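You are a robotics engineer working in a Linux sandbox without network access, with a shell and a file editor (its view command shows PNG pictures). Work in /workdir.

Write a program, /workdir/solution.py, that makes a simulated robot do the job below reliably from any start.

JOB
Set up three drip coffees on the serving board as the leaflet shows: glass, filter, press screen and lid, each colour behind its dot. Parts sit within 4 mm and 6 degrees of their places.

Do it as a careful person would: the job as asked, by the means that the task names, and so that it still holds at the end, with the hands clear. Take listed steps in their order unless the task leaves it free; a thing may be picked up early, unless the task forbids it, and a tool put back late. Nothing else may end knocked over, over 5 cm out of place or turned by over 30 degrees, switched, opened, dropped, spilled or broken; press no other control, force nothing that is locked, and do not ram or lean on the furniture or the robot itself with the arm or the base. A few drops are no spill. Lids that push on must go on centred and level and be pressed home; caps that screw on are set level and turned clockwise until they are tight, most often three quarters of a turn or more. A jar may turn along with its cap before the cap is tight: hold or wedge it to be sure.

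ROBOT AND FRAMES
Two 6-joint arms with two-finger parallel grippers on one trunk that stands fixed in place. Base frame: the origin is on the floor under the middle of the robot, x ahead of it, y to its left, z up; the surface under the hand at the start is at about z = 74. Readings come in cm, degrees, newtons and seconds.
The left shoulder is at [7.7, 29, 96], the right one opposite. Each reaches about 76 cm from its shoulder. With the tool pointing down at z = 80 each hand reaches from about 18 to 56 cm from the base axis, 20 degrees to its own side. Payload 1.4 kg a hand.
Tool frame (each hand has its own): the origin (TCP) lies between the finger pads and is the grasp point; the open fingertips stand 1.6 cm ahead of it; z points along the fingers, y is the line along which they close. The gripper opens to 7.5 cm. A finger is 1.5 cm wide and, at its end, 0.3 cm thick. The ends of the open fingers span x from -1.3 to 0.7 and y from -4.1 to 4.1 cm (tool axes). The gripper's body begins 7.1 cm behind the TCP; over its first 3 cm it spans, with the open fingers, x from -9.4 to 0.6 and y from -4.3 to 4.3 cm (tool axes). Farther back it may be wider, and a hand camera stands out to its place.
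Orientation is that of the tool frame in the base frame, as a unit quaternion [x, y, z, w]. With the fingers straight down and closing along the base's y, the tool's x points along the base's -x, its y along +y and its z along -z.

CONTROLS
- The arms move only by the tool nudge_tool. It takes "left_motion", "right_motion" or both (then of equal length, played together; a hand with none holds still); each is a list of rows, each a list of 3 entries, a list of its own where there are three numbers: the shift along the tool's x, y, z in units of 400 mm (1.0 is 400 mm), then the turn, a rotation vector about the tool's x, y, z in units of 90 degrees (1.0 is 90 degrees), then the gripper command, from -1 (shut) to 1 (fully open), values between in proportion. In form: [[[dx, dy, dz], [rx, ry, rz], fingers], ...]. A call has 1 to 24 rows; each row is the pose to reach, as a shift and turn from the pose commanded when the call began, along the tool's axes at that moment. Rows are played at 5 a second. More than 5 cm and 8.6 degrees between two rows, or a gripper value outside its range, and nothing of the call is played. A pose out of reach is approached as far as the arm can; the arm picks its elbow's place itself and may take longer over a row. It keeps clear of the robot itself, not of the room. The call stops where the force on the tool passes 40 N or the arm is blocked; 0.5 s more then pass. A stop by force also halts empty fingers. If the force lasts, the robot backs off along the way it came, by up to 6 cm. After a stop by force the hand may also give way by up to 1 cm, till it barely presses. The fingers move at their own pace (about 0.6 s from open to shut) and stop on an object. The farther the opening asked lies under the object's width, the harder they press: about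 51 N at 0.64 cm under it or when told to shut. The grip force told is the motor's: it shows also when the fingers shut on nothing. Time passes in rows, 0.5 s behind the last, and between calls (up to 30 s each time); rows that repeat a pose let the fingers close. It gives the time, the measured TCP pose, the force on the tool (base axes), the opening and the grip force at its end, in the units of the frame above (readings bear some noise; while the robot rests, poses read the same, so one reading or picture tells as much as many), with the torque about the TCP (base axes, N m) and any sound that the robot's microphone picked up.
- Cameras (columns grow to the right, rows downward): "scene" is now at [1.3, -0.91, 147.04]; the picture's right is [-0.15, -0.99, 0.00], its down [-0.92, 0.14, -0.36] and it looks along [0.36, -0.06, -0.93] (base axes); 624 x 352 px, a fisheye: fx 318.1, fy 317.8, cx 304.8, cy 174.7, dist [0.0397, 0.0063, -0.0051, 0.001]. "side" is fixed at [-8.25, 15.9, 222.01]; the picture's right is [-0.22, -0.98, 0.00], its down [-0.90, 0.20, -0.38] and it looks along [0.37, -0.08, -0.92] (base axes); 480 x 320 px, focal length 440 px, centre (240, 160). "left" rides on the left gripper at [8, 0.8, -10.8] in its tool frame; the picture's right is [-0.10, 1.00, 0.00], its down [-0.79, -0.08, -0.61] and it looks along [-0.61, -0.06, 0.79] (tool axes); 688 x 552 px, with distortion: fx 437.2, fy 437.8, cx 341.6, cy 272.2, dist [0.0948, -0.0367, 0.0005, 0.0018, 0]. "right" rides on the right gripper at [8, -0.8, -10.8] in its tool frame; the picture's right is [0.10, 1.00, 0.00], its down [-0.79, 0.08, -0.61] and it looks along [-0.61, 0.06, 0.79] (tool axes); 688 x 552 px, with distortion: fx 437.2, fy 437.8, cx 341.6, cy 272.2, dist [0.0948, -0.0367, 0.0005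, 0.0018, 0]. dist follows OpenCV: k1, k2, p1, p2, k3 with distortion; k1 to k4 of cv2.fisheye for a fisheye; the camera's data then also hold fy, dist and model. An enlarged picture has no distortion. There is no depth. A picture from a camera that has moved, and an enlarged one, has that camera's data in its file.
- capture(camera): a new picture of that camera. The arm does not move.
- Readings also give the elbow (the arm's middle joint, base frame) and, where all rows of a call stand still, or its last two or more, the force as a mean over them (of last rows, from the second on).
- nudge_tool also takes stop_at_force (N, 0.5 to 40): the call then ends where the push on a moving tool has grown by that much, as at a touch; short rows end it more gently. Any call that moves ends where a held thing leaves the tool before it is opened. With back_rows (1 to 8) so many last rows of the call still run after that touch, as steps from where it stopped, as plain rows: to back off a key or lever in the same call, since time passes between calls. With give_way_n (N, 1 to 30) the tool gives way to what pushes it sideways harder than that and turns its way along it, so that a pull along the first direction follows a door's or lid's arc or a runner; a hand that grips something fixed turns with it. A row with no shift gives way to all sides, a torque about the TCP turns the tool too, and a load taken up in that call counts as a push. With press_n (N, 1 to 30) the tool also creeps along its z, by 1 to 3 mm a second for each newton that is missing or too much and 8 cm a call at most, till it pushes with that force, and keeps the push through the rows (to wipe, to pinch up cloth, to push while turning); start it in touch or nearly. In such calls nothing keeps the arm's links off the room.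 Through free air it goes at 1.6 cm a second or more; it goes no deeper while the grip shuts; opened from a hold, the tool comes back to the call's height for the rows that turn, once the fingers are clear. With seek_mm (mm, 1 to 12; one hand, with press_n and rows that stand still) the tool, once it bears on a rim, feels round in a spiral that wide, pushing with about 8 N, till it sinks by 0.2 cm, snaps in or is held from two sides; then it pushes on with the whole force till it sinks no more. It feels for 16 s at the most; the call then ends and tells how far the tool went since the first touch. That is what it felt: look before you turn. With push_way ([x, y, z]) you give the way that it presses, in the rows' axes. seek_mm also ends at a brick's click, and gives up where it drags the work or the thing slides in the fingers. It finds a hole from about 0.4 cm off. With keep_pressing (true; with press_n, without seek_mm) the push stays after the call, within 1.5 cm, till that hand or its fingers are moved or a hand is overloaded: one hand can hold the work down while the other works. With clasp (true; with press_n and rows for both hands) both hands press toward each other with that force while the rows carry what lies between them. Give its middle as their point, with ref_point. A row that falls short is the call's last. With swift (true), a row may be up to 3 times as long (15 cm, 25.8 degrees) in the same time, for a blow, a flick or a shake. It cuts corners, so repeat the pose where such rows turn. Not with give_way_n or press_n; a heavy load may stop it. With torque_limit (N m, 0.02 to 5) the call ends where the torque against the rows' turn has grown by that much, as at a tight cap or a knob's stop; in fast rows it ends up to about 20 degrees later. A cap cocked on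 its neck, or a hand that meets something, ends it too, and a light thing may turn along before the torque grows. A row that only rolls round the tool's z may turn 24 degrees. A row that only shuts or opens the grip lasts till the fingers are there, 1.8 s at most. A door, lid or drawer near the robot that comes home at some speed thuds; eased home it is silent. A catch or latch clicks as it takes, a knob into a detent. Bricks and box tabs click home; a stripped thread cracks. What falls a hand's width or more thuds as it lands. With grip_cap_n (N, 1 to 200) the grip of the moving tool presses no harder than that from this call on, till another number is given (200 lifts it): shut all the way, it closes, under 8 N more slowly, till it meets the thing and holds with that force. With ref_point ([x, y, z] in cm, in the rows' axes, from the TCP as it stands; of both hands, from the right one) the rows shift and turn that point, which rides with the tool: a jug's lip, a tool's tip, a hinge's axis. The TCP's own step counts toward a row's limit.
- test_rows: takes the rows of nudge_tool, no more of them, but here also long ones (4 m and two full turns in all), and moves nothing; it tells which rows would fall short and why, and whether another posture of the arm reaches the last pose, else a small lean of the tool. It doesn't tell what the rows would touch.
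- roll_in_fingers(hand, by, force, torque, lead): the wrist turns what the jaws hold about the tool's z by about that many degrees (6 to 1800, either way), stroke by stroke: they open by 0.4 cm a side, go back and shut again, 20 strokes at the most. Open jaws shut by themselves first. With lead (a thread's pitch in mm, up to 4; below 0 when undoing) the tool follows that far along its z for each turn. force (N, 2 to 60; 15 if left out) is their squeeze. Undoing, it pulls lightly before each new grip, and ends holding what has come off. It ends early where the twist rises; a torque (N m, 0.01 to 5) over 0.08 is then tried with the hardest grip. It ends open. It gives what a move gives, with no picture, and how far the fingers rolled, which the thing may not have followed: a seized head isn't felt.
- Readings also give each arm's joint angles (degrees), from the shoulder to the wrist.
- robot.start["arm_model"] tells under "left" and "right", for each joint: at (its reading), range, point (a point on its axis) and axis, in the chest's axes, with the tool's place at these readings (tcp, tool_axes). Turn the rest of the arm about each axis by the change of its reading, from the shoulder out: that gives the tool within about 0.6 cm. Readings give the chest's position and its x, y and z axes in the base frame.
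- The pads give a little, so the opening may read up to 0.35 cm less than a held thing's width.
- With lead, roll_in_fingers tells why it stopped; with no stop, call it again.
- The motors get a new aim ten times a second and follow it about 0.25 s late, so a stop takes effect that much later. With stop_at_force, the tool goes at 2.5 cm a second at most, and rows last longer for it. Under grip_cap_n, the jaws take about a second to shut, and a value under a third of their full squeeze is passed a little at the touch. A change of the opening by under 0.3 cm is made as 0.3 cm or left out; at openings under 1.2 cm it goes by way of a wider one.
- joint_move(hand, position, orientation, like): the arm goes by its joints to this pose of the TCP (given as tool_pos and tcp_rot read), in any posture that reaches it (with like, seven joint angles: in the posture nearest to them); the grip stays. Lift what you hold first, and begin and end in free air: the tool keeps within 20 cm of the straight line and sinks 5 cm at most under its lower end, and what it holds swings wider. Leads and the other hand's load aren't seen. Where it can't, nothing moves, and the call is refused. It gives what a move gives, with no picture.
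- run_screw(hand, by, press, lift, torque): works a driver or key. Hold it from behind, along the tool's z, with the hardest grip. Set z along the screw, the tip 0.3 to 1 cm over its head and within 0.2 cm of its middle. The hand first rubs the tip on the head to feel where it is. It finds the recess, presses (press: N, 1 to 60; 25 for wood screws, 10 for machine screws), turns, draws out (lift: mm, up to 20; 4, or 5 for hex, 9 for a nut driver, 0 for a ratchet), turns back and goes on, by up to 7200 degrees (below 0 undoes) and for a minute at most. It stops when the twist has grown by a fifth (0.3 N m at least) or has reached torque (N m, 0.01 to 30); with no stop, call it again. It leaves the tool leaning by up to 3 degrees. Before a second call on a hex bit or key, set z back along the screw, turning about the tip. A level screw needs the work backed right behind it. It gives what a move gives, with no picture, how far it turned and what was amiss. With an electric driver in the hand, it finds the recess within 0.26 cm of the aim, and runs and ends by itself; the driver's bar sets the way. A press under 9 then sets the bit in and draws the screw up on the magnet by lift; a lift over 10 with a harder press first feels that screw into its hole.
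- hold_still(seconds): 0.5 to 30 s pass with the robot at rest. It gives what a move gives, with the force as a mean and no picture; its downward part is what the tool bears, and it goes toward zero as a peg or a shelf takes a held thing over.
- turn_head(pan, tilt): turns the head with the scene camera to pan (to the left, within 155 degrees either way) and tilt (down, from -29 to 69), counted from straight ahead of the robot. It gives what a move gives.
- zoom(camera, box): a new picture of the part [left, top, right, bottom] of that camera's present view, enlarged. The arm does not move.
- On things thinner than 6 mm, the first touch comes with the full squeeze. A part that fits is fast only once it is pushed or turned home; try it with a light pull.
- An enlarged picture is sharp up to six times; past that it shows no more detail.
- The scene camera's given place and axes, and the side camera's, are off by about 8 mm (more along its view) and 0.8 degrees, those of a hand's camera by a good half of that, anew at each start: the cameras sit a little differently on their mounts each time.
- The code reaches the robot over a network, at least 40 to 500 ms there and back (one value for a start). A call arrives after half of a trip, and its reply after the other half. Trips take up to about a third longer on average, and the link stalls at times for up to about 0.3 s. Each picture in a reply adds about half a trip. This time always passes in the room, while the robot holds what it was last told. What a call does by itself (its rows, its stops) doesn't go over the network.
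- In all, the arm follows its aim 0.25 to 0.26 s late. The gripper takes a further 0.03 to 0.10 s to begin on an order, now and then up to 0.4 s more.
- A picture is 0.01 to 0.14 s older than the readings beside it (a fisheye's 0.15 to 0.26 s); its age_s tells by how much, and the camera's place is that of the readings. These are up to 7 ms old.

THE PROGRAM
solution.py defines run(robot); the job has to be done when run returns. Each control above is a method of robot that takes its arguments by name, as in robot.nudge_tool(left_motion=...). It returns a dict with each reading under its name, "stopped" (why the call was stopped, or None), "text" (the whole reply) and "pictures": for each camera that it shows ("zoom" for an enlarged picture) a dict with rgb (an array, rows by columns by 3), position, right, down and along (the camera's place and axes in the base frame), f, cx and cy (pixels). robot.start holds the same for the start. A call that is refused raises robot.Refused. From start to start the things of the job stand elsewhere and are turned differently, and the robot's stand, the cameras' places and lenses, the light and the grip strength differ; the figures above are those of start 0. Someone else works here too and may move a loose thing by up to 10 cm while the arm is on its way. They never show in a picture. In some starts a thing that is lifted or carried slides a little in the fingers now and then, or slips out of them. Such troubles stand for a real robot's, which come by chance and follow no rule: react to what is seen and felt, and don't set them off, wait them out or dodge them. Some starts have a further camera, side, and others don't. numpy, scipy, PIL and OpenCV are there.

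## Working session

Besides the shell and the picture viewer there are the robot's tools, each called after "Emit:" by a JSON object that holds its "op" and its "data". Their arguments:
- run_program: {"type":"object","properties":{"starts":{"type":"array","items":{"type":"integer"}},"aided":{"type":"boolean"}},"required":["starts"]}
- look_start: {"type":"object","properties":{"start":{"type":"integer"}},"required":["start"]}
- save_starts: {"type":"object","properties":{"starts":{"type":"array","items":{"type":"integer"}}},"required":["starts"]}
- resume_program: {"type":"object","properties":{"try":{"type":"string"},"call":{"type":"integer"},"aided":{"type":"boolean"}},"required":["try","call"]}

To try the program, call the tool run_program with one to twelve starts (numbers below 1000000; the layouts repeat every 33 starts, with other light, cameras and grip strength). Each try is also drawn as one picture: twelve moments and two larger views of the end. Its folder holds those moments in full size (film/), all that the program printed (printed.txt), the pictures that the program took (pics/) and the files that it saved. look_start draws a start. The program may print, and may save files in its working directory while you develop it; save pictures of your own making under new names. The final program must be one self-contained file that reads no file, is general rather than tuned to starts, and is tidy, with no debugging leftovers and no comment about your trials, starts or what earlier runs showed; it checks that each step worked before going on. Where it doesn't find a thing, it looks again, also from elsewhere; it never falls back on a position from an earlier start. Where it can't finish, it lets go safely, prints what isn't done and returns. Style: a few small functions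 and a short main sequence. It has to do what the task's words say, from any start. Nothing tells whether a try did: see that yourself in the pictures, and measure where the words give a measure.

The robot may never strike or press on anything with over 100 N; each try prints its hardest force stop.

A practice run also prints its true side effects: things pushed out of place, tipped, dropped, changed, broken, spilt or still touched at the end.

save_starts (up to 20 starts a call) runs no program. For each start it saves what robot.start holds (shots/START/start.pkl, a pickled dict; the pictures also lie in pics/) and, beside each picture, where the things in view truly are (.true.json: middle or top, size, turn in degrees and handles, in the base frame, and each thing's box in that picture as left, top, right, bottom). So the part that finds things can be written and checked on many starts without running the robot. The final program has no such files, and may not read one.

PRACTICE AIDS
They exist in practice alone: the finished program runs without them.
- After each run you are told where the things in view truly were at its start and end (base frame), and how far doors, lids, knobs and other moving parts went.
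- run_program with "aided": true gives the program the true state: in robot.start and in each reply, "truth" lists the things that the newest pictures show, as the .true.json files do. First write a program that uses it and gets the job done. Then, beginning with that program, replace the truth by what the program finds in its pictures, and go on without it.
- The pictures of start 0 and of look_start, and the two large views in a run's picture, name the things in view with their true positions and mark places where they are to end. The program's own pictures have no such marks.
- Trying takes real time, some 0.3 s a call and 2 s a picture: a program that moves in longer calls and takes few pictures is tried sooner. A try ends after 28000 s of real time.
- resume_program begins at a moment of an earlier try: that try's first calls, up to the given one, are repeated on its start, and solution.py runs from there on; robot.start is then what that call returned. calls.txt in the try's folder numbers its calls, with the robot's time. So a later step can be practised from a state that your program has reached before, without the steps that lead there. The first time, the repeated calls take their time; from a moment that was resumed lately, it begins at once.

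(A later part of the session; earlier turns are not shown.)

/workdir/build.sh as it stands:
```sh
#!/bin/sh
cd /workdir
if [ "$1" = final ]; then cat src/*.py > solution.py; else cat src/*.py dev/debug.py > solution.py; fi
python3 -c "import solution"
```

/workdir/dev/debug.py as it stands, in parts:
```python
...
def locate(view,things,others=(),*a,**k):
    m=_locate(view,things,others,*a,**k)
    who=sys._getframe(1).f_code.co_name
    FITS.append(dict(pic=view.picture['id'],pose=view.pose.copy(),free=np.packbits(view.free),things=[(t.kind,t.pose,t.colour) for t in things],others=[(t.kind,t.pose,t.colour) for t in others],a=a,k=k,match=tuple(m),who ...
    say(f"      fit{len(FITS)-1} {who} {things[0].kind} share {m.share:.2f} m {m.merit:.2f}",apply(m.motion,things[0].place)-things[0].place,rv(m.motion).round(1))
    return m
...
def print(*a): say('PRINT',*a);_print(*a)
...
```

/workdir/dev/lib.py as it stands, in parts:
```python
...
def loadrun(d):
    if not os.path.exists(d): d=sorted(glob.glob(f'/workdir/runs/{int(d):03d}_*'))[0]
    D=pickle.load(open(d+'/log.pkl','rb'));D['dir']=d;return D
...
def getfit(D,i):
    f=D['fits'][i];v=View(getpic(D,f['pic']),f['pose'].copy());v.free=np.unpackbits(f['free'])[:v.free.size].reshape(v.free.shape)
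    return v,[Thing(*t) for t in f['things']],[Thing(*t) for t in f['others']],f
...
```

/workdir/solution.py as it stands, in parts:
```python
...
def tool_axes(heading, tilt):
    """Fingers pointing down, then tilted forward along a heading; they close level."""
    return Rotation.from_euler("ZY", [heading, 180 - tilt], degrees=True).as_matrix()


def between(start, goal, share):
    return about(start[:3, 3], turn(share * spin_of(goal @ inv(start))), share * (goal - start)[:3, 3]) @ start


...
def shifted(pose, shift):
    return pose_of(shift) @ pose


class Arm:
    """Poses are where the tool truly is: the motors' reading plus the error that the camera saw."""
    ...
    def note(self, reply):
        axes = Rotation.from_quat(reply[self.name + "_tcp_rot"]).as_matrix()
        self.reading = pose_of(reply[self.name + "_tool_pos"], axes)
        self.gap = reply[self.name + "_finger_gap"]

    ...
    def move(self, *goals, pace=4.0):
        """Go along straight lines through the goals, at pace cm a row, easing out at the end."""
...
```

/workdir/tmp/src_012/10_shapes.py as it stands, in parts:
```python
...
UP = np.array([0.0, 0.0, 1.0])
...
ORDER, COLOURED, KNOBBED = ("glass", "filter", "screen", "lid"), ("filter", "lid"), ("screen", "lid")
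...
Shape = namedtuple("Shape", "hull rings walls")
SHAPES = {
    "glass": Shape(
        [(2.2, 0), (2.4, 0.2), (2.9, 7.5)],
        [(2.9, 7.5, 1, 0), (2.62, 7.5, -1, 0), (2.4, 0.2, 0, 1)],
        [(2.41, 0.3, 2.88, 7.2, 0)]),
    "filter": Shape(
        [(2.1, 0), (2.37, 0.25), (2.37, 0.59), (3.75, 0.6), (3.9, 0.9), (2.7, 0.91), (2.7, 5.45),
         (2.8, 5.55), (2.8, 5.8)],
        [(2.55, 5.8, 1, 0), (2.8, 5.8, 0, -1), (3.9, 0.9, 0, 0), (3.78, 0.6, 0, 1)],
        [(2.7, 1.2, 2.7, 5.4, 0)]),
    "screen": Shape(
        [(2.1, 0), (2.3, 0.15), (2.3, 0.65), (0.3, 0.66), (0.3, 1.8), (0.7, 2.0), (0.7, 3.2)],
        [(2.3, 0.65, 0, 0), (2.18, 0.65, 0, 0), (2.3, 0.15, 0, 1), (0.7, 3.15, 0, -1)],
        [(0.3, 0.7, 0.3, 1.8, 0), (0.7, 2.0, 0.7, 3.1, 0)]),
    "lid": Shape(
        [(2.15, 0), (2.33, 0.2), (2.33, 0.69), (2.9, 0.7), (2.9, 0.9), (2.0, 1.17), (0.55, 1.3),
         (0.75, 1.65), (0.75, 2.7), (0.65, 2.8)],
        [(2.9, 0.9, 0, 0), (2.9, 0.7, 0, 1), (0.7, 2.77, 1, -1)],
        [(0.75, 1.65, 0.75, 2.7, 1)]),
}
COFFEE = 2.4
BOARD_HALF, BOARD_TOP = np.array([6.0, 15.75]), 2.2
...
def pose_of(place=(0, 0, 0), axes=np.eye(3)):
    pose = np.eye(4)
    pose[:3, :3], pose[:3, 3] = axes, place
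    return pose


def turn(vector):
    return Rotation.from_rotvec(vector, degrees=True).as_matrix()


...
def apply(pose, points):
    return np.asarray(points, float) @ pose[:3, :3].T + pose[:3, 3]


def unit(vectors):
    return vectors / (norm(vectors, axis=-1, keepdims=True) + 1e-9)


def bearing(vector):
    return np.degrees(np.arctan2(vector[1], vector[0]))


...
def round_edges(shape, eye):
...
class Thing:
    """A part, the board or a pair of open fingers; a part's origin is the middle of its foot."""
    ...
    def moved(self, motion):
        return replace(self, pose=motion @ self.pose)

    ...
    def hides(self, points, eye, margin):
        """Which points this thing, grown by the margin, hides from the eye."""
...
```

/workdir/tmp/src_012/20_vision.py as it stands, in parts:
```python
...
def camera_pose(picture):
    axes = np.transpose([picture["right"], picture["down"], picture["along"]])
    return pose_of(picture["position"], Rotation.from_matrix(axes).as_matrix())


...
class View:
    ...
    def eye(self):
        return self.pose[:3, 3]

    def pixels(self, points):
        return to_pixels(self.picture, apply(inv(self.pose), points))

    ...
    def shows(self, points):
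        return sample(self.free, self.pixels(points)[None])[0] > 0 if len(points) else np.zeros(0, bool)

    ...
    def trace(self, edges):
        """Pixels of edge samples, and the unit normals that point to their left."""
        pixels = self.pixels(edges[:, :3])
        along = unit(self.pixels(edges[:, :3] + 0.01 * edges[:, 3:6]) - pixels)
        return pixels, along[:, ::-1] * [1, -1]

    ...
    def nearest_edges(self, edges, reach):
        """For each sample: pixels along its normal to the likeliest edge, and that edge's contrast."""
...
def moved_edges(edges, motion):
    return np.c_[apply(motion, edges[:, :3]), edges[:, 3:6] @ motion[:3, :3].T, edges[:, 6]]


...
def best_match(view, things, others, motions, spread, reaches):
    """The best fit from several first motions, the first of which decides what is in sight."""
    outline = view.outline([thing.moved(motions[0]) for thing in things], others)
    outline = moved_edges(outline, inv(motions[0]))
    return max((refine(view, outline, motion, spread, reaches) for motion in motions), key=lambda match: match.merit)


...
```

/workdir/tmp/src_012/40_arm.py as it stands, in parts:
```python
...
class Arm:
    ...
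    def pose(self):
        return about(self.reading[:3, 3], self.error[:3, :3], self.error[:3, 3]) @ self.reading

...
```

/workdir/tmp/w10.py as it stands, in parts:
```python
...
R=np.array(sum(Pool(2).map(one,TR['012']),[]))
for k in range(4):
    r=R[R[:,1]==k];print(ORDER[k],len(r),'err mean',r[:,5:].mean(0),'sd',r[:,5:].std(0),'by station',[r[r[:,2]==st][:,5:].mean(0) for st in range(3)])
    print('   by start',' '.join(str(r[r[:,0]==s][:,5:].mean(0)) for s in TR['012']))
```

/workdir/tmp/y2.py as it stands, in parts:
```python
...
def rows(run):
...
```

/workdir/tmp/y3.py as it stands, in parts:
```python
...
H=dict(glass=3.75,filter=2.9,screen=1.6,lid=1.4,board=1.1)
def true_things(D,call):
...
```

View /workdir/tmp/m.png

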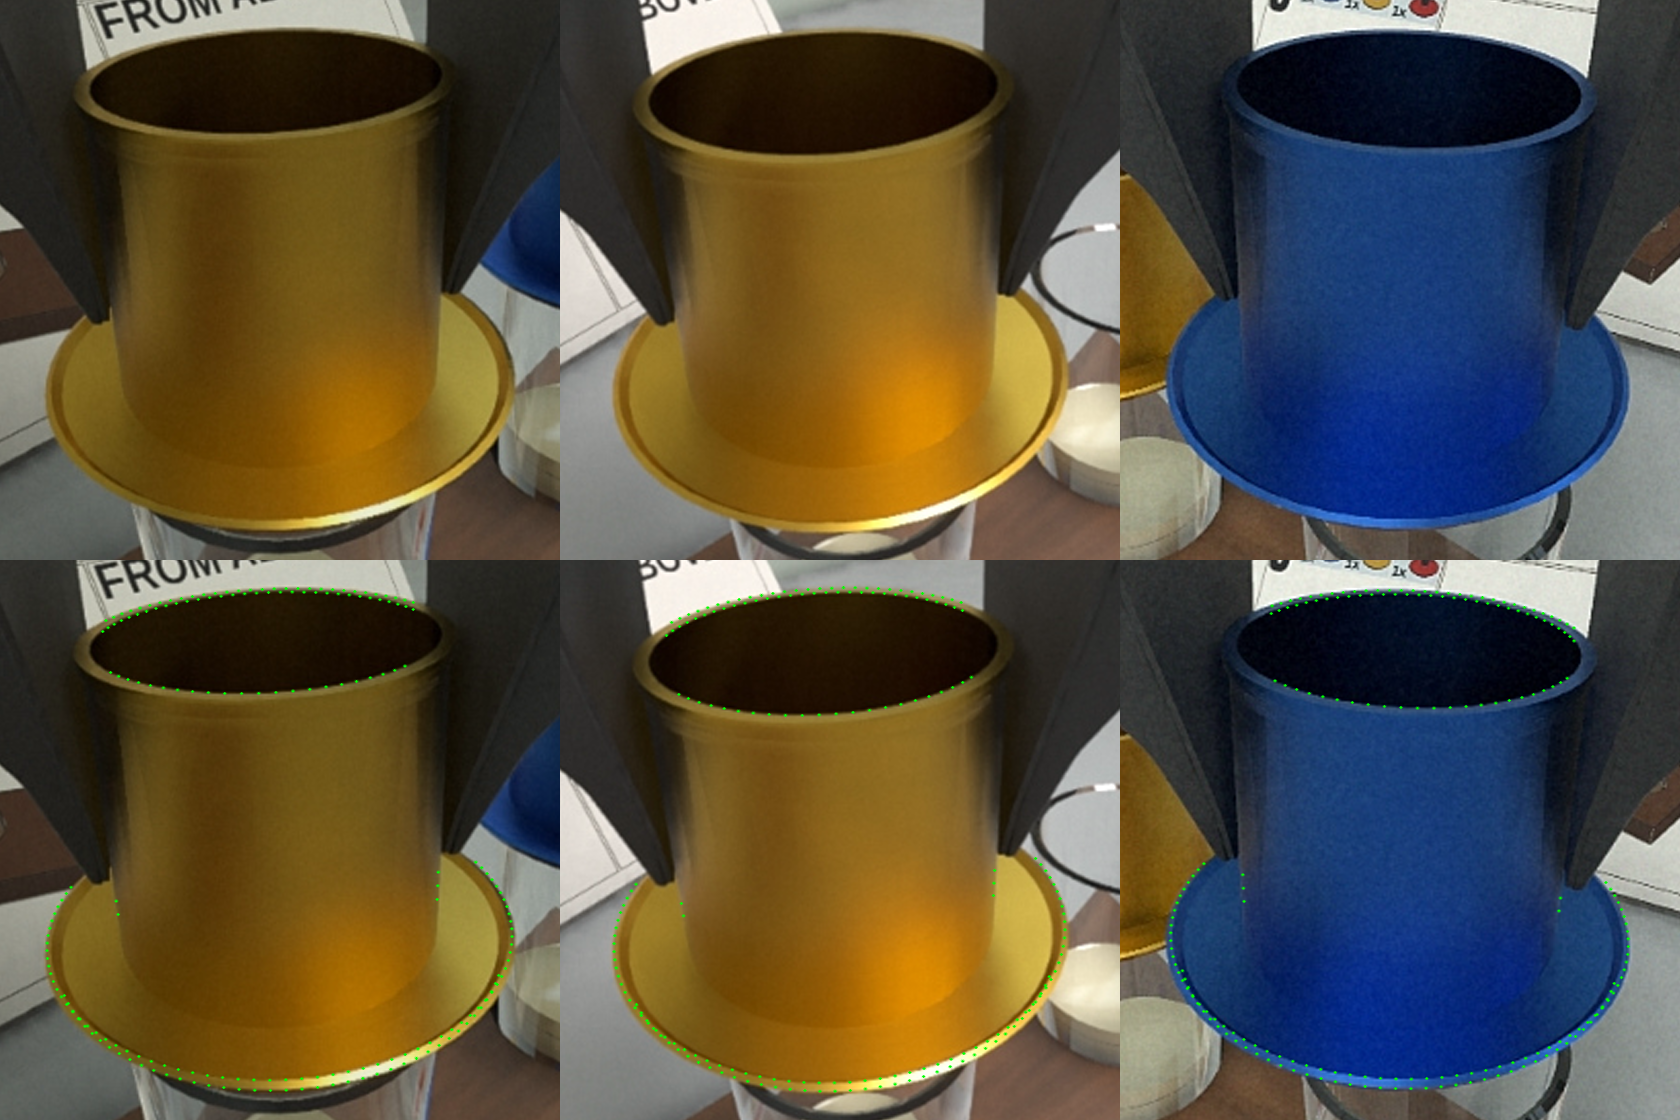

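```bash
cd /workdir && cat > dev/shapefit.py <<'E'
exec(open('/workdir/dev/lib.py').read())
# usage: kind ; edit MODELS
kind=sys.argv[1]
MODELS={'filter':(lambda p:([(p[0],5.8,1,0),(p[1],p[2],0,-1),(3.9,p[3],0,0),(p[4],p[5],0,0)],[(p[6],1.2,p[7],5.4,0)]),[2.55,2.8,5.8,0.9,3.75,0.9,2.65,2.65]),
'lid':(lambda p:([(2.9,p[0],0,0),(p[1],p[2],0,1),(p[3],2.77,1,-1)],[(p[4],1.65,p[4],2.7,1)]),[0.9,2.9,0.7,0.7,0.75]),
'screen':(lambda p:([(2.3,p[0],0,0),(p[1],p[2],0,0),(p[3],p[4],0,1),(p[5],3.15,0,-1)],[(p[6],0.7,p[6],1.8,0),(p[7],2.0,p[7],3.1,0)]),[.65,2.18,.65,2.3,.15,.7,.3,.7]),
'glass':(lambda p:([(2.9,7.5,1,0),(p[0],p[1],-1,0),(p[2],p[3],0,1)],[(p[4],0.3,p[5],7.2,0)]),[2.62,7.5,2.4,.2,2.41,2.88])}
mk,p0=MODELS[kind];p0=np.array(p0,float);p=p0.copy()
def setp(p): SHAPES[kind]=Shape(SHAPES[kind].hull,*mk(p))
S=[];rng=np.random.default_rng(0)
for d in sorted(glob.glob('runs/013_*')):
    D=loadrun(d)
    for i,f in enumerate(D['fits']):
        if f['things'][0][0]==kind and len(f['things'])==1 and f['match'][1]>0.4 and (f['who'] in('put','sight') or f['who']=='watch_hold' and not f['others']) and rng.random()<0.7:
            v,T,O,f=getfit(D,i);S.append([v,T[0].moved(f['match'][0]),O,f['who']])
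print(len(S))
def local(thing,eye):
    L=round_edges(SHAPES[kind],apply(inv(thing.pose),eye));return L
for it in range(6):
    setp(p);A=np.zeros((len(p),)*2);b=np.zeros(len(p));sh=[];G={}
    for s in S:
        v,t,O,who=s
        m=best_match(v,[t],O,[np.eye(4),pose_of(-0.15*unit(t.place-v.eye)),pose_of(0.08*t.pose[:3,2]),pose_of(-0.08*t.pose[:3,2])],[.5,.5,.5,3,3,3],(2,1.5,1.5));t=s[1]=t.moved(m.motion);sh.append(m.share)
        L=local(t,v.eye);grp=np.concatenate([np.full(len(l),k) for k,l in enumerate(L)]);e=moved_edges(np.vstack(L),t.pose)
        ok=v.shows(e[:,:3])&~t.hides(e[:,:3],v.eye,-0.04)
        for o in O: ok&=~o.hides(e[:,:3],v.eye,0.12)
        e=e[ok];grp=grp[ok];off,con=v.nearest_edges(e,2);px,nm=v.trace(e)
        J=((v.pixels(e[:,:3]+0.01*np.eye(3)[:,None])-px)*nm).sum(2).T/0.01
        loc=apply(inv(t.pose),e[:,:3]);rad=unit(loc*(1,1,0))@t.pose[:3,:3].T;jr=(J*rad).sum(1);jz=J@t.pose[:3,2]
        Jp=np.zeros((len(e),len(p)));r0,w0=mk(p);nr=len(r0)
        for k in range(len(p)):
            q=p.copy();q[k]+=1;r1,w1=mk(q)
            for g in range(nr): Jp[grp==g,k]=(jr*(r1[g][0]-r0[g][0])+jz*(r1[g][1]-r0[g][1]))[grp==g]
            for g in range(len(w0)):
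                sel=(grp-nr)//2==g;u=(loc[:,2]-w0[g][1])/(w0[g][3]-w0[g][1]);Jp[sel,k]=(jr*((1-u)*(w1[g][0]-w0[g][0])+u*(w1[g][2]-w0[g][2])))[sel]
        Jx=np.c_[J,np.radians(np.cross(e[:,:3]-t.place,J))];w=con/(con+0.1)/(1+(off/0.8)**2)
        N=Jx.T*w@Jx+np.diag([1,1,1,.1,.1,.1]);C=Jx.T*w@Jp
        A+=Jp.T*w@Jp-C.T@np.linalg.solve(N,C);b+=Jp.T*w@off-C.T@np.linalg.solve(N,Jx.T*w@off)
        for g in set(grp): G.setdefault(g,[]).append(np.mean((con/(con+0.05)*np.exp(-off**2))[grp==g]))
    p=p+1.5*np.linalg.solve(A+np.eye(len(p))*50,b);print(it,np.round(np.mean(sh),3),np.array2string(p,precision=3),'groups',np.array([np.mean(G[g]) for g in sorted(G)]))
E
python3 dev/shapefit.py filter > tmp/sf1.txt & python3 dev/shapefit.py lid; wait; cat tmp/sf1.txt; python3 dev/shapefit.py screen > tmp/sf1.txt & python3 dev/shapefit.py glass; wait; cat tmp/sf1.txt
```

```text
79
0 0.679 [0.803 2.882 0.587 0.669 0.709] groups [0.71 0.7  0.29 0.45 0.43]
1 0.694 [0.807 2.877 0.587 0.662 0.717] groups [0.65 0.69 0.86 0.7  0.75]
2 0.695 [0.804 2.876 0.583 0.662 0.718] groups [0.65 0.71 0.87 0.73 0.78]
3 0.696 [0.804 2.875 0.582 0.662 0.718] groups [0.65 0.72 0.87 0.72 0.79]
4 0.696 [0.803 2.875 0.582 0.661 0.718] groups [0.65 0.71 0.87 0.72 0.79]
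5 0.696 [0.803 2.875 0.581 0.662 0.718] groups [0.65 0.72 0.87 0.72 0.79]
94
0 0.543 [2.55  2.804 5.758 0.832 3.792 0.873 2.65  2.65 ] groups [0.69 0.6  0.61 0.33]
1 0.711 [2.53  2.749 5.782 0.81  3.813 0.893 2.65  2.65 ] groups [0.82 0.73 0.74 0.57]
2 0.732 [2.54  2.798 5.745 0.807 3.816 0.891 2.65  2.65 ] groups [0.82 0.64 0.78 0.67]
3 0.749 [2.536 2.752 5.792 0.809 3.818 0.896 2.65  2.65 ] groups [0.84 0.81 0.77 0.66]
4 0.725 [2.539 2.791 5.752 0.809 3.817 0.893 2.65  2.65 ] groups [0.81 0.62 0.78 0.66]
5 0.75 [2.536 2.755 5.785 0.809 3.818 0.895 2.65  2.65 ] groups [0.84 0.82 0.77 0.66]
88
0 0.58 [2.621 7.504 2.422 0.114 2.432 2.913] groups [0.53 0.51 0.65 0.68 0.71]
1 0.594 [2.619 7.504 2.42  0.112 2.43  2.913] groups [0.54 0.53 0.65 0.71 0.74]
2 0.595 [2.619 7.503 2.42  0.108 2.43  2.913] groups [0.54 0.53 0.65 0.71 0.74]
3 0.595 [2.618 7.503 2.42  0.106 2.431 2.913] groups [0.55 0.52 0.65 0.71 0.74]
4 0.595 [2.618 7.503 2.42  0.106 2.431 2.913] groups [0.55 0.52 0.65 0.71 0.74]
5 0.595 [2.618 7.502 2.42  0.105 2.431 2.913] groups [0.55 0.52 0.65 0.71 0.74]
75
0 0.589 [0.589 2.182 0.601 2.283 0.093 0.65  0.303 0.69 ] groups [0.59 0.54 0.65 0.58 0.5  0.63 0.5  0.58]
1 0.627 [0.563 2.182 0.574 2.282 0.063 0.61  0.303 0.69 ] groups [0.6  0.58 0.69 0.7  0.49 0.59 0.53 0.59]
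2 0.663 [0.57  2.158 0.568 2.284 0.073 0.601 0.304 0.688] groups [0.66 0.55 0.69 0.75 0.48 0.58 0.54 0.59]
3 0.666 [0.564 2.145 0.555 2.285 0.067 0.601 0.304 0.688] groups [0.66 0.62 0.7  0.76 0.48 0.58 0.54 0.59]
4 0.667 [0.566 2.145 0.555 2.285 0.069 0.6   0.304 0.688] groups [0.66 0.7  0.76 0.48 0.58 0.54 0.59]
5 0.667 [0.563 2.145 0.555 2.285 0.066 0.599 0.304 0.688] groups [0.66 0.7  0.76 0.48 0.58 0.54 0.59]
```

```bash
cd /workdir && python3 - <<'E'
import re
s=open('src/10_shapes.py').read()
a=s.index('SHAPES = {');b=s.index('COFFEE =')
s=s[:a]+'''SHAPES = {
    "glass": Shape(
        [(2.3, 0), (2.42, 0.1), (2.9, 7.5)],
        [(2.9, 7.5, 1, 0), (2.62, 7.5, -1, 0), (2.42, 0.1, 0, 1)],
        [(2.43, 0.3, 2.9, 7.2, 0)]),
    "filter": Shape(
        [(2.1, 0), (2.37, 0.25), (2.37, 0.59), (3.6, 0.6), (3.9, 0.8), (3.9, 0.9), (2.65, 0.91), (2.65, 5.45),
         (2.77, 5.55), (2.77, 5.8)],
        [(2.54, 5.8, 1, 0), (2.77, 5.77, 0, -1), (3.9, 0.8, 0, 1), (3.9, 0.88, 0, -1), (3.82, 0.9, 0, 0)],
        [(2.65, 1.2, 2.65, 5.4, 0)]),
    "screen": Shape(
        [(2.1, 0), (2.3, 0.12), (2.3, 0.6), (0.3, 0.61), (0.3, 1.8), (0.69, 2.0), (0.69, 3.1), (0.6, 3.2)],
        [(2.3, 0.6, 0, 0), (2.15, 0.6, 0, 0), (2.29, 0.12, 0, 1), (0.6, 3.2, 0, -1)],
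        [(0.3, 0.7, 0.3, 1.8, 0), (0.69, 2.0, 0.69, 3.1, 0)]),
    "lid": Shape(
        [(2.15, 0), (2.33, 0.2), (2.33, 0.6), (2.88, 0.61), (2.9, 0.83), (2.0, 1.1), (0.55, 1.3),
         (0.72, 1.65), (0.72, 2.7), (0.65, 2.8)],
        [(2.9, 0.83, 0, 0), (2.88, 0.61, 0, 1), (0.66, 2.8, 1, -1)],
        [(0.72, 1.65, 0.72, 2.7, 1)]),
}
'''+s[b:]
open('src/10_shapes.py','w').write(s)
s=open('dev/shapefit.py').read()
a=s.index("MODELS={'filter'");b=s.index("'lid':(")
s=s[:a]+"MODELS={'filter':(lambda p:([(p[0],5.8,1,0),(p[1],5.77,0,-1),(3.9,p[2],0,1),(3.9,p[3],0,-1),(p[4],p[5],0,0)],[(p[6],1.2,p[7],5.4,0)]),[2.54,2.77,.8,0.88,3.82,0.9,2.65,2.65]),\n"+s[b:]
s=s.replace('p+1.5*np','p+1.0*np').replace('range(6):\n    setp','range(4):\n    setp')
open('dev/shapefit.py','w').write(s)
E
python3 dev/shapefit.py filter
cat > tmp/y5.py <<'E'
exec(open('/workdir/tmp/y3.py').read().split('def samples')[0])
from multiprocessing import Pool
def near(TT,kind,p): return min([t for t in TT if t.kind==kind],key=lambda t:norm(t.place-p))
def mid(t): return apply(t.pose,H[t.kind]*UP)
def one(d):
    D=loadrun(d);S=D['sights'];R=[]
    for i,s in enumerate(S):
        if not(s['who']=='put' and S[i-1]['held']):continue
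        kind=S[i-1]['held'][0];r=dict(kind=kind,arm=s['arm'],d=d)
        for name,q in(('hover',S[i-2]),('low',S[i-1]),('after',s)):
            B,TT=true_things(D,q['call']);toT=B.pose@inv(q['things'][-1][1])
            v,T,O,f=getfit(D,q['fit']);v.pose=toT@inv(f['match'][0])@v.pose
            part=Thing(kind,toT@(q['held'][1] if q['held'] else D['fits'][q['fit']+1]['match'][0]@D['fits'][q['fit']+1]['things'][0][1]));tp=near(TT,kind,part.place)
            base=[near(TT,t.kind,apply(toT,t.place)) for t in T[:-1]]+[B];O=[t.moved(toT) for t in O]
            m=locate(v,base,O,0.5,0.5,1.0);v.pose=inv(m.motion)@v.pose;part=part.moved(inv(m.motion))
            if q['held']:
                A=inv(m.motion)@toT@q['pose'];p0=v.pose;v.pose=inv(A)@p0
                m2=locate(v,[part.moved(inv(A))],[t.moved(inv(A)) for t in base] if name=='low' else [],1.0,0.5,6.0,spread=[0.5,0.1,0.5,1.5,6,1.5]);part=part.moved(A@m2.motion@inv(A))
            else:
                m2=locate(v,[part],base,0.6,0.5,3.0);part=part.moved(m2.motion)
            h=turn(-bearing(q['pose'][:3,2])*UP);r[name]=np.r_[h@(mid(part)-mid(tp)),m.share,m2.share]
        R.append(r)
    return R
R=sum(Pool(2).map(one,sorted(glob.glob(f'runs/{sys.argv[1]}_*'))),[])
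for kind in ORDER:
    for name in('hover','low','after'):
        a=np.array([r[name] for r in R if r['kind']==kind]);print('%-7s%-6s'%(kind,name),a.mean(0),a[:,:3].std(0),'max',abs(a[:,:3]).max(0),'min shares',a[:,3:].min(0))
E
python3 tmp/y5.py 013
```

```text
94
0 0.685 [2.537 2.767 0.811 0.832 3.817 0.899 2.663 2.675] groups [0.83 0.7  0.76 0.38 0.65 0.42 0.43]
1 0.731 [2.534 2.765 0.818 0.801 3.814 0.9   2.672 2.676] groups [0.83 0.69 0.78 0.68 0.66 0.65 0.59]
2 0.739 [2.533 2.763 0.82  0.788 3.813 0.9   2.677 2.674] groups [0.83 0.69 0.78 0.76 0.66 0.7  0.62]
3 0.74 [2.533 2.762 0.821 0.78  3.813 0.9   2.679 2.673] groups [0.84 0.69 0.78 0.77 0.66 0.71 0.62]
glass  hover  [0.05 0.01 0.01 0.68 0.54] [0.11 0.04 0.09] max [0.22 0.08 0.19] min shares [0.54 0.43]
glass  low    [0.1  0.01 0.03 0.6  0.48] [0.18 0.05 0.07] max [0.51 0.17 0.16] min shares [0.42 0.42]
glass  after  [ 0.1   0.01 -0.06  0.68  0.68] [0.03 0.03 0.02] max [0.15 0.09 0.1 ] min shares [0.56 0.62]
filter hover  [-0.03  0.    0.04  0.64  0.7 ] [0.1  0.06 0.05] max [0.3  0.2  0.14] min shares [0.52 0.58]
filter low    [-0.08  0.01 -0.    0.61  0.7 ] [0.09 0.08 0.13] max [0.4  0.31 0.44] min shares [0.48 0.6 ]
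filter after  [-0.04  0.    0.03  0.61  0.65] [0.19 0.1  0.18] max [0.85 0.36 0.75] min shares [0.47 0.57]
screen hover  [-0.08 -0.    0.02  0.6   0.56] [0.05 0.05 0.04] max [0.18 0.09 0.08] min shares [0.5  0.49]
screen low    [-0.06 -0.   -0.02  0.61  0.03] [0.06 0.04 0.05] max [0.22 0.09 0.1 ] min shares [0.56 0.  ]
screen after  [ 0.21  0.01 -0.11  0.61  0.7 ] [0.18 0.04 0.1 ] max [0.61 0.11 0.35] min shares [0.5  0.59]
lid    hover  [ 0.04 -0.01 -0.09  0.56  0.72] [0.07 0.07 0.06] max [0.24 0.27 0.21] min shares [0.46 0.66]
lid    low    [-0.01 -0.   -0.08  0.56  0.68] [0.11 0.07 0.07] max [0.25 0.27 0.23] min shares [0.5  0.58]
lid    after  [ 0.07 -0.02 -0.11  0.57  0.69] [0.13 0.07 0.06] max [0.3  0.27 0.23] min shares [0.47 0.62]
```

```bash
cd /workdir && cat > tmp/y6.py <<'E'
exec(open('/workdir/dev/lib.py').read())
R=[]
for d in sorted(glob.glob(f'runs/{sys.argv[1]}_*')):
    D=loadrun(d);last={};prev={}
    for e in D['log']:
        if e['name']!='nudge_tool':continue
        h='left' if 'left_motion' in e['args'] else 'right';rows=e['args'][h+'_motion']
        P=pose_of(e[h+'_tool_pos'],Rotation.from_quat(e[h+'_tcp_rot']).as_matrix())
        if h in last:
            want=last[h][:3,:3]@np.array(rows[-1][0])*40;got=P[:3,3]-last[h][:3,3]
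            R.append((len(rows),norm(want),*want,*(got-want),prev.get(h,0)));prev[h]=norm(want)
        last[h]=P
R=np.array(R)
for lo,hi in((0,0.02),(0.02,0.15),(0.15,0.2),(0.2,0.3),(0.3,0.5),(0.5,0.9),(0.9,1.6),(1.6,3.5),(3.5,10),(10,100)):
    r=R[(R[:,1]>=lo)&(R[:,1]<hi)]
    if len(r):print(lo,hi,len(r),'resid rms',np.sqrt((r[:,5:8]**2).mean(0)),'mean',r[:,5:8].mean(0),'|res| pct',np.percentile(norm(r[:,5:8],axis=1),[25,50,75,95]),'along',np.mean((r[:,5:8]*unit(r[:,2:5])).sum(1)).round(2))
E
python3 tmp/y6.py 013
```

```text
0 0.02 204 resid rms [0.08 0.06 0.09] mean [ 0.01 -0.01 -0.02] |res| pct [0.06 0.1  0.14 0.24] along 0.0
0.02 0.15 2 resid rms [0.03 0.06 0.11] mean [ 0.   -0.03  0.04] |res| pct [0.09 0.12 0.14 0.16] along -0.05
0.15 0.2 89 resid rms [0.08 0.07 0.09] mean [ 0.03  0.01 -0.02] |res| pct [0.09 0.13 0.16 0.2 ] along 0.0
0.2 0.3 76 resid rms [0.1  0.07 0.15] mean [ 0.02 -0.01 -0.04] |res| pct [0.09 0.17 0.24 0.31] along -0.01
0.3 0.5 38 resid rms [0.11 0.08 0.11] mean [ 0.05  0.02 -0.  ] |res| pct [0.08 0.12 0.19 0.31] along 0.0
0.5 0.9 201 resid rms [0.07 0.06 0.09] mean [ 0.   -0.01 -0.02] |res| pct [0.07 0.1  0.15 0.22] along 0.02
0.9 1.6 80 resid rms [0.08 0.07 0.15] mean [ 0.04 -0.01  0.1 ] |res| pct [0.1  0.14 0.2  0.36] along -0.1
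1.6 3.5 179 resid rms [0.12 0.09 0.2 ] mean [-0.07  0.   -0.11] |res| pct [0.14 0.19 0.27 0.46] along -0.14
3.5 10 377 resid rms [0.1  0.08 0.14] mean [ 0.   -0.   -0.01] |res| pct [0.1  0.16 0.22 0.31] along -0.04
10 100 272 resid rms [0.16 0.17 0.16] mean [-0.04  0.02  0.03] |res| pct [0.13 0.2  0.28 0.42] along -0.04
```

```bash
cd /workdir && cat > tmp/y7.py <<'E'
exec(open('/workdir/dev/lib.py').read())
R=[];Z=[]
for d in sorted(glob.glob(f'runs/{sys.argv[1]}_*')):
    D=loadrun(d);L=D['log'];mount={}
    pic={p['call']:p for p in D['pics']}
    for i,e in enumerate(L):
        if e['name']=='capture' and e['args']['camera']!='scene' and L[i-1]['name']=='nudge_tool':
            h=e['args']['camera'];q=L[i-1];P=pose_of(q[h+'_tool_pos'],Rotation.from_quat(q[h+'_tcp_rot']).as_matrix())
            C=camera_pose(pic[e['n']]);M=mount.setdefault(h,inv(P)@C);R.append((C@inv(M))[:3,3]-P[:3,3])
        if e['name']=='nudge_tool' and L[i-1]['name']=='nudge_tool':
            h='left' if 'left_motion' in e['args'] else 'right';rows=e['args'][h+'_motion']
            if norm(rows[-1][0])<1e-4: Z.append((rows[-1][2]>-1,*(np.array(e[h+'_tool_pos'])-L[i-1][h+'_tool_pos'])))
R=np.array(R);print('move->capture',R.std(0),np.percentile(norm(R,axis=1),[25,50,75,95]))
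Z=np.array(Z)
for k in(0,1):z=Z[Z[:,0]==k][:,1:];print('open' if k else 'close',len(z),z.mean(0),z.std(0),np.percentile(norm(z[:,:2],axis=1),[25,50,75,95]))
print([k for k in L[20] if k!='truth'], L[20]['name']);print([ (e['name'],[k for k in e if 'pos' in k]) for e in L[:6]])
E
python3 tmp/y7.py 013; awk '/TAKE left filter/,/TAKE right/' runs/013_start21/out.txt | grep -vE "fit|err" | head -48 | cut -c1-110
```

```text
move->capture [0.07 0.04 0.04] [0.05 0.08 0.12 0.17]
close 102 [ 0.01 -0.01 -0.01] [0.06 0.05 0.09] [0.03 0.06 0.09 0.14]
open 28 [-0.05 -0.02 -0.04] [0.12 0.08 0.09] [0.03 0.07 0.16 0.34]
['stopped', 'text', 't', 'left_tool_pos', 'left_tcp_rot', 'left_ft_force', 'left_wrist_torque', 'left_finger_gap', 'left_finger_force', 'left_joint angles', 'left_elbow', 'right_tool_pos', 'right_tcp_rot', 'right_ft_force', 'right_wrist_torque', 'right_finger_gap', 'right_finger_force', 'right_joint angles', 'right_elbow', "right joints allow a turn about the tool's z of", 'chest position', 'chest axes', 'head pan, tilt', 'n', 'name', 'args'] nudge_tool
[('nudge_tool', ['left_tool_pos', 'right_tool_pos', 'chest position']), ('nudge_tool', ['left_tool_pos', 'right_tool_pos', 'chest position']), ('capture', []), ('capture', []), ('turn_head', ['left_tool_pos', 'right_tool_pos', 'chest position']), ('capture', [])]
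TAKE left filter blue [58.32 47.89 74.  ] tilt 33 head 43
 81 t126 l rows 16 [55.92 45.19 85.7 ] F [-4.7 -0.2 -0.2] gap 7.47 0.0   
 83 t129 l rows 9 [57.97 47.9  78.6 ] F [ 1.3 -0.6  2.1] gap 7.47 0.0   
 85 t130 l rows 2 [57.72 48.   77.82] F [ 0.  -0.9  2.6] gap 7.47 0.1   
 86 t133 l rows 5 [57.73 47.98 77.74] F [-1.4 -0.2  1.3] gap 5.31 22.0   
 87 t134 l rows 3 [57.56 47.92 80.49] F [ 3.5  1.  -1.6] gap 5.31 21.7   
PUT [48.95 -8.74 82.11] head -42
 88 t139 l rows 24 [47.57 -6.29 89.95] F [ 3.3 -3.4 -0.5] gap 5.31 22.4   
 89 t140 l rows 1 [47.51 -7.08 89.86] F [-8.5  8.1 -2.1] gap 5.31 22.3   
 91 t142 l rows 4 [49.11 -8.79 87.53] F [-4.   4.2 -1.1] gap 5.31 22.5   
 93 t144 l rows 2 [49.11 -8.6  86.87] F [ 5.3 -4.9 -0.1] gap 5.31 22.3   
 94 t145 l rows 3 [49.17 -8.64 86.14] F [ 4.2 -4.2 -0.6] gap 5.31 22.2   
 96 t146 l rows 2 [49.2  -8.6  86.29] F [-8.4  7.8 -1.6] gap 5.31 22.2   
 97 t147 l rows 2 [49.23 -8.53 86.12] F [-3.2  2.3  0. ] gap 5.31 22.7   
  at release [-0.02 -0.04 -0.01] [-0.2  0.1  0. ]
 98 t149 l rows 5 [49.22 -8.52 85.99] F [ 3.4 -2.7 -0.5] gap 7.5 0.0   
 99 t150 l rows 4 [49.36 -8.55 90.6 ] F [-2.3  2.3 -2.2] gap 7.5 0.1   
100 t152 l rows 4 [46.21 -5.85 90.48] F [ 5.4 -5.4  0.3] gap 7.5 0.0   
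  placed [ 0.   -0.14 -0.08] [ 0.2  0.6 -0. ]
TAKE left filter yellow [64.2  32.31 74.  ] tilt 27 head 2
103 t157 l rows 20 [61.33 32.05 85.13] F [ 0.5 -0.8  1.3] gap 7.5 0.0   
105 t160 l rows 7 [63.71 32.65 78.52] F [ 8.8 -0.1 -1.6] gap 7.5 0.1   
107 t161 l rows 2 [64.24 32.72 77.98] F [-11.6  -0.8   2.7] gap 7.5 0.1   
108 t162 l rows 2 [63.88 32.75 77.72] F [ 7.  0. -1.] gap 7.5 0.1   
109 t163 l rows 2 [64.22 32.8  78.14] F [-4.1 -0.5 -0.2] gap 7.5 0.1   
110 t164 l rows 2 [64.01 32.68 78.  ] F [ 2.1 -0.2  0.6] gap 7.5 0.1   
111 t167 l rows 5 [64.01 32.65 78.  ] F [ 2.1 -0.4  1.4] gap 5.41 21.3   
112 t168 l rows 3 [63.9  32.69 80.7 ] F [ 3.8 -0.5 -1.2] gap 5.41 21.3   
PUT [49.09  1.77 82.11] head -33
113 t172 l rows 17 [47.78  2.88 90.64] F [-5.2  3.3 -1.4] gap 5.41 21.2   
115 t174 l rows 4 [49.13  1.98 87.65] F [-8.1  5.5 -0.6] gap 5.41 21.2   
117 t176 l rows 2 [49.26  1.83 87.06] F [ 5.4 -3.1 -0.6] gap 5.41 21.2   
118 t177 l rows 3 [49.3   1.97 86.31] F [ 0.  -0.6  0.7] gap 5.41 21.6   
  at release [-0.01 -0.09  0.1 ] [-0.6 -1.   0. ]
120 t179 l rows 5 [49.35  1.87 86.37] F [-2.6  1.9  0.1] gap 7.5 0.1   
121 t180 l rows 4 [49.32  1.9  90.55] F [-1.3  0.6 -2.6] gap 7.5 0.1   
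122 t182 l rows 4 [45.8   4.08 90.74] F [ 7.2 -3.8  0.6] gap 7.5 0.0   
  placed [ 0.01 -0.09 -0.12] [-0.3 -0.4  0. ]
TAKE left filter red [44.79 44.13 74.  ] tilt 27 head 20
125 t186 l rows 17 [42.17 42.43 84.71] F [-3.1 -1.3 -0.3] gap 7.5 0.0   
127 t189 l rows 7 [44.16 44.52 78.7 ] F [ 0.5 -0.2  2.3] gap 7.5 0.0   
129 t190 l rows 2 [44.13 44.35 77.92] F [-1.4  1.1  1.3] gap 7.5 0.1   
130 t191 l rows 2 [44.   44.41 77.84] F [-0.2  0.4  0.3] gap 7.5 0.1   
131 t194 l rows 5 [43.95 44.46 77.82] F [-0.1  0.3 -0.9] gap 5.31 20.5   
132 t195 l rows 3 [43.77 44.29 80.53] F [-2.6 -0.7 -2.5] gap 5.31 20.6   
PUT [49.22 12.27 82.11] head -22
133 t198 l rows 16 [47.68 13.01 90.55] F [-6.3  1.1 -2.9] gap 5.31 21.4   
135 t201 l rows 4 [48.88 12.67 87.43] F [-2.7  0.4  0.2] gap 5.31 21.1   
```

```bash
cd /workdir && python3 - <<'E'
s=open('src/10_shapes.py').read()
a=s.index('    "filter": Shape(');b=s.index('    "screen": Shape(')
s=s[:a]+'''    "filter": Shape(
        [(2.1, 0), (2.37, 0.25), (2.37, 0.59), (3.6, 0.6), (3.9, 0.8), (3.81, 0.9), (2.67, 0.91), (2.67, 5.45),
         (2.76, 5.55), (2.76, 5.8)],
        [(2.54, 5.8, 1, 0), (2.76, 5.77, 0, -1), (3.9, 0.8, 0, 0), (3.81, 0.9, 0, 0)],
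        [(2.67, 1.2, 2.67, 5.4, 0)]),
'''+s[b:]
s=s.replace('''        [(2.3, 0), (2.42, 0.1), (2.9, 7.5)],
        [(2.9, 7.5, 1, 0), (2.62, 7.5, -1, 0), (2.42, 0.1, 0, 1)],
        [(2.43, 0.3, 2.9, 7.2, 0)]),''','''        [(2.2, 0), (2.4, 0.2), (2.9, 7.5)],
        [(2.9, 7.5, 1, 0), (2.62, 7.5, -1, 0), (2.4, 0.2, 0, 1)],
        [(2.41, 0.3, 2.88, 7.2, 0)]),''')
open('src/10_shapes.py','w').write(s)
E
cat src/*.py > solution.py; cat >> solution.py <<'E'

def run(robot):
    np.set_printoptions(precision=3,suppress=True,linewidth=200)
    rng=np.random.default_rng(0)
    A=[Arm(robot,'left'),Arm(robot,'right')]
    for a in A: a.move(a.rest)
    for a in A:
        P=pose_of((49,2*a.side,95),tool_axes(-33*a.side,28));a.move(a.ready,P)
        for mode in ('plain','trail3','trail6'):
            R=[]
            for k in range(14):
                g=shifted(P,rng.uniform(-.3,.3,3)+UP*(0.7 if k%2 else 0));poses=[between(a.pose,g,0.7),g]+[g]*int(mode[5:] or 0)
                a.note(robot.nudge_tool(**a.rows(poses)));r=[a.pose[:3,3]-g[:3,3]]
                for t in (0.7,2):
                    a.note(robot.hold_still(seconds=t));r.append(a.pose[:3,3]-g[:3,3])
                a.note(robot.nudge_tool(**a.rows([a.pose]*5)));r.append(a.pose[:3,3]-g[:3,3])
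                R.append(r)
            R=np.array(R);print(a.name,mode,'rms',np.sqrt((R**2).mean(0)).ravel(),'creep',np.sqrt((np.diff(R,axis=1)**2).mean(0)).ravel())
        a.move(a.ready,a.rest)
E
```

```text
(no output)
```

Emit:
{"op": "run_program", "data": {"starts": [0,1], "aided": true}}

```text
start 0: the program ran to its end; ended at 651 s after 342 calls; force stops 0; side effects: none; picture: runs/014_start0/film.png
truly, at the start (base frame, cm): coffee glass middle [36.7, 24.5, 77.8], turned -119.0 degrees; coffee filter middle [35.4, 45.9, 76.9], turned -73.0 degrees; press screen middle [36.7, -19.1, 75.6], turned -100.0 degrees; filter lid middle [35.6, -41.8, 75.4], turned -109.0 degrees; coffee glass middle [51.3, 23.3, 77.8], turned -103.0 degrees; coffee filter middle [48.8, 34.5, 76.9], turned 29.0 degrees; press screen middle [52.2, -19.3, 75.6], turned -115.0 degrees; filter lid middle [47.3, -28.7, 75.4], turned -28.0 degrees; coffee glass middle [38.0, 35.3, 77.8], turned -88.0 degrees; coffee filter middle [62.2, 49.6, 76.9], turned -113.0 degrees; press screen middle [37.4, -29.6, 75.6], turned -26.0 degrees; filter lid middle [47.8, -46.4, 75.4], turned -99.0 degrees; serving board middle [48.7, 2.0, 75.1], turned -90.0 degrees
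truly, at the end (base frame, cm): coffee glass middle [36.7, 24.5, 77.8], turned -119.0 degrees; coffee filter middle [35.4, 45.9, 76.9], turned -73.0 degrees; press screen middle [36.7, -19.1, 75.6], turned -100.0 degrees; filter lid middle [35.6, -41.8, 75.4], turned -109.0 degrees; coffee glass middle [51.3, 23.3, 77.8], turned -103.0 degrees; coffee filter middle [48.8, 34.5, 76.9], turned 29.0 degrees; press screen middle [52.2, -19.3, 75.6], turned -115.0 degrees; filter lid middle [47.3, -28.7, 75.4], turned -28.0 degrees; coffee glass middle [38.0, 35.3, 77.8], turned -88.0 degrees; coffee filter middle [62.2, 49.6, 76.9], turned -113.0 degrees; press screen middle [37.4, -29.6, 75.6], turned -26.0 degrees; filter lid middle [47.8, -46.4, 75.4], turned -99.0 degrees
left plain rms [0.07  0.058 0.119 0.079 0.055 0.139 0.079 0.057 0.138 0.078 0.057 0.136] creep [0.018 0.019 0.037 0.005 0.004 0.008 0.004 0.005 0.006]
left trail3 rms [0.115 0.049 0.142 0.115 0.051 0.14  0.119 0.052 0.138 0.122 0.052 0.138] creep [0.007 0.005 0.017 0.007 0.005 0.007 0.005 0.    0.   ]
left trail6 rms [0.099 0.08  0.166 0.099 0.08  0.164 0.099 0.081 0.16  0.099 0.083 0.158] creep [0.    0.003 0.005 0.005 0.005 0.009 0.005 0.006 0.004]
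right plain rms [0.076 0.052 0.119 0.079 0.049 0.128 0.079 0.049 0.116 0.081 0.051 0.115] creep [0.021 0.014 0.024 0.007 0.008 0.028 0.005 0.005 0.005]
right trail3 rms [0.071 0.085 0.129 0.072 0.087 0.128 0.074 0.087 0.124 0.074 0.089 0.122] creep [0.004 0.006 0.011 0.005 0.006 0.01  0.004 0.005 0.006]
right trail6 rms [0.101 0.071 0.126 0.1   0.073 0.123 0.103 0.072 0.121 0.103 0.073 0.121] creep [0.003 0.005 0.006 0.007 0.005 0.005 0.004 0.004 0.003]

start 1: the program ran to its end; ended at 729 s after 342 calls; force stops 0; side effects: none; picture: runs/014_start1/film.png
truly, at the start (base frame, cm): coffee glass middle [34.2, 16.7, 77.8], turned -77.0 degrees; coffee filter middle [31.5, 44.2, 76.9], turned -75.0 degrees; press screen middle [33.7, -7.5, 75.6], turned -137.0 degrees; filter lid middle [36.1, -37.3, 75.4], turned -92.0 degrees; coffee glass middle [49.6, 24.1, 77.8], turned -122.0 degrees; coffee filter middle [61.6, 35.5, 76.9], turned -80.0 degrees; press screen middle [44.0, -18.1, 75.6], turned -77.0 degrees; filter lid middle [47.2, -30.5, 75.4], turned -78.0 degrees; coffee glass middle [39.3, 30.6, 77.8], turned -90.0 degrees; coffee filter middle [47.5, 46.7, 76.9], turned -100.0 degrees; press screen middle [35.5, -29.1, 75.6], turned -79.0 degrees; filter lid middle [48.2, -40.2, 75.4], turned 30.0 degrees; serving board middle [48.7, 2.0, 75.1], turned -90.0 degrees; leaflet middle [74.0, -0.5, 87.3], turned -77.0 degrees
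truly, at the end (base frame, cm): coffee glass middle [34.2, 16.7, 77.8], turned -77.0 degrees; coffee filter middle [31.5, 44.2, 76.9], turned -75.0 degrees; press screen middle [33.7, -7.5, 75.6], turned -137.0 degrees; filter lid middle [36.1, -37.3, 75.4], turned -92.0 degrees; coffee glass middle [49.6, 24.1, 77.8], turned -122.0 degrees; coffee filter middle [61.6, 35.5, 76.9], turned -80.0 degrees; press screen middle [44.0, -18.1, 75.6], turned -77.0 degrees; filter lid middle [47.2, -30.5, 75.4], turned -78.0 degrees; coffee glass middle [39.3, 30.6, 77.8], turned -90.0 degrees; coffee filter middle [47.5, 46.7, 76.9], turned -100.0 degrees; press screen middle [35.5, -29.1, 75.6], turned -79.0 degrees; filter lid middle [48.2, -40.2, 75.4], turned 30.0 degrees
left plain rms [0.075 0.043 0.151 0.076 0.048 0.153 0.077 0.044 0.146 0.077 0.046 0.143] creep [0.012 0.019 0.039 0.006 0.01  0.027 0.004 0.005 0.007]
left trail3 rms [0.114 0.076 0.131 0.112 0.08  0.129 0.115 0.078 0.125 0.116 0.079 0.124] creep [0.012 0.011 0.005 0.006 0.006 0.008 0.005 0.003 0.005]
left trail6 rms [0.106 0.078 0.182 0.11  0.079 0.182 0.11  0.082 0.179 0.11  0.083 0.179] creep [0.007 0.005 0.005 0.004 0.005 0.006 0.    0.005 0.003]
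right plain rms [0.085 0.092 0.17  0.09  0.093 0.167 0.092 0.095 0.164 0.093 0.095 0.161] creep [0.019 0.012 0.03  0.005 0.005 0.008 0.004 0.006 0.007]
right trail3 rms [0.06  0.103 0.187 0.061 0.105 0.185 0.065 0.105 0.183 0.066 0.108 0.182] creep [0.005 0.004 0.004 0.007 0.005 0.009 0.005 0.005 0.004]
right trail6 rms [0.075 0.083 0.164 0.075 0.083 0.162 0.08  0.082 0.161 0.081 0.082 0.16 ] creep [0.004 0.004 0.007 0.007 0.006 0.008 0.004 0.    0.003]
```

```bash
cd /workdir && ./build.sh; python3 tmp/y5.py 013
```

```text
glass  hover  [-0.01  0.01 -0.03  0.67  0.53] [0.08 0.04 0.07] max [0.28 0.06 0.23] min shares [0.53 0.43]
glass  low    [0.02 0.02 0.05 0.6  0.49] [0.16 0.05 0.07] max [0.42 0.16 0.18] min shares [0.39 0.42]
glass  after  [ 0.03  0.01 -0.03  0.68  0.67] [0.04 0.03 0.02] max [0.1  0.09 0.07] min shares [0.55 0.6 ]
filter hover  [0.01 0.01 0.   0.63 0.71] [0.08 0.06 0.05] max [0.3  0.17 0.1 ] min shares [0.52 0.58]
filter low    [-0.    0.   -0.02  0.61  0.71] [0.06 0.07 0.11] max [0.14 0.23 0.43] min shares [0.51 0.6 ]
filter after  [0.   0.   0.01 0.61 0.68] [0.16 0.1  0.17] max [0.74 0.37 0.7 ] min shares [0.48 0.58]
screen hover  [-0.09 -0.    0.03  0.66  0.56] [0.05 0.05 0.05] max [0.2  0.09 0.17] min shares [0.57 0.49]
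screen low    [-0.04 -0.   -0.04  0.65  0.03] [0.06 0.04 0.05] max [0.21 0.09 0.11] min shares [0.58 0.  ]
screen after  [ 0.23  0.01 -0.13  0.63  0.7 ] [0.18 0.04 0.1 ] max [0.63 0.11 0.36] min shares [0.5  0.58]
lid    hover  [ 0.01 -0.01 -0.06  0.63  0.72] [0.05 0.07 0.04] max [0.11 0.27 0.16] min shares [0.53 0.66]
lid    low    [-0.04 -0.   -0.07  0.65  0.67] [0.06 0.07 0.05] max [0.12 0.27 0.21] min shares [0.58 0.57]
lid    after  [ 0.02 -0.02 -0.1   0.63  0.69] [0.07 0.06 0.05] max [0.22 0.27 0.23] min shares [0.55 0.62]
```

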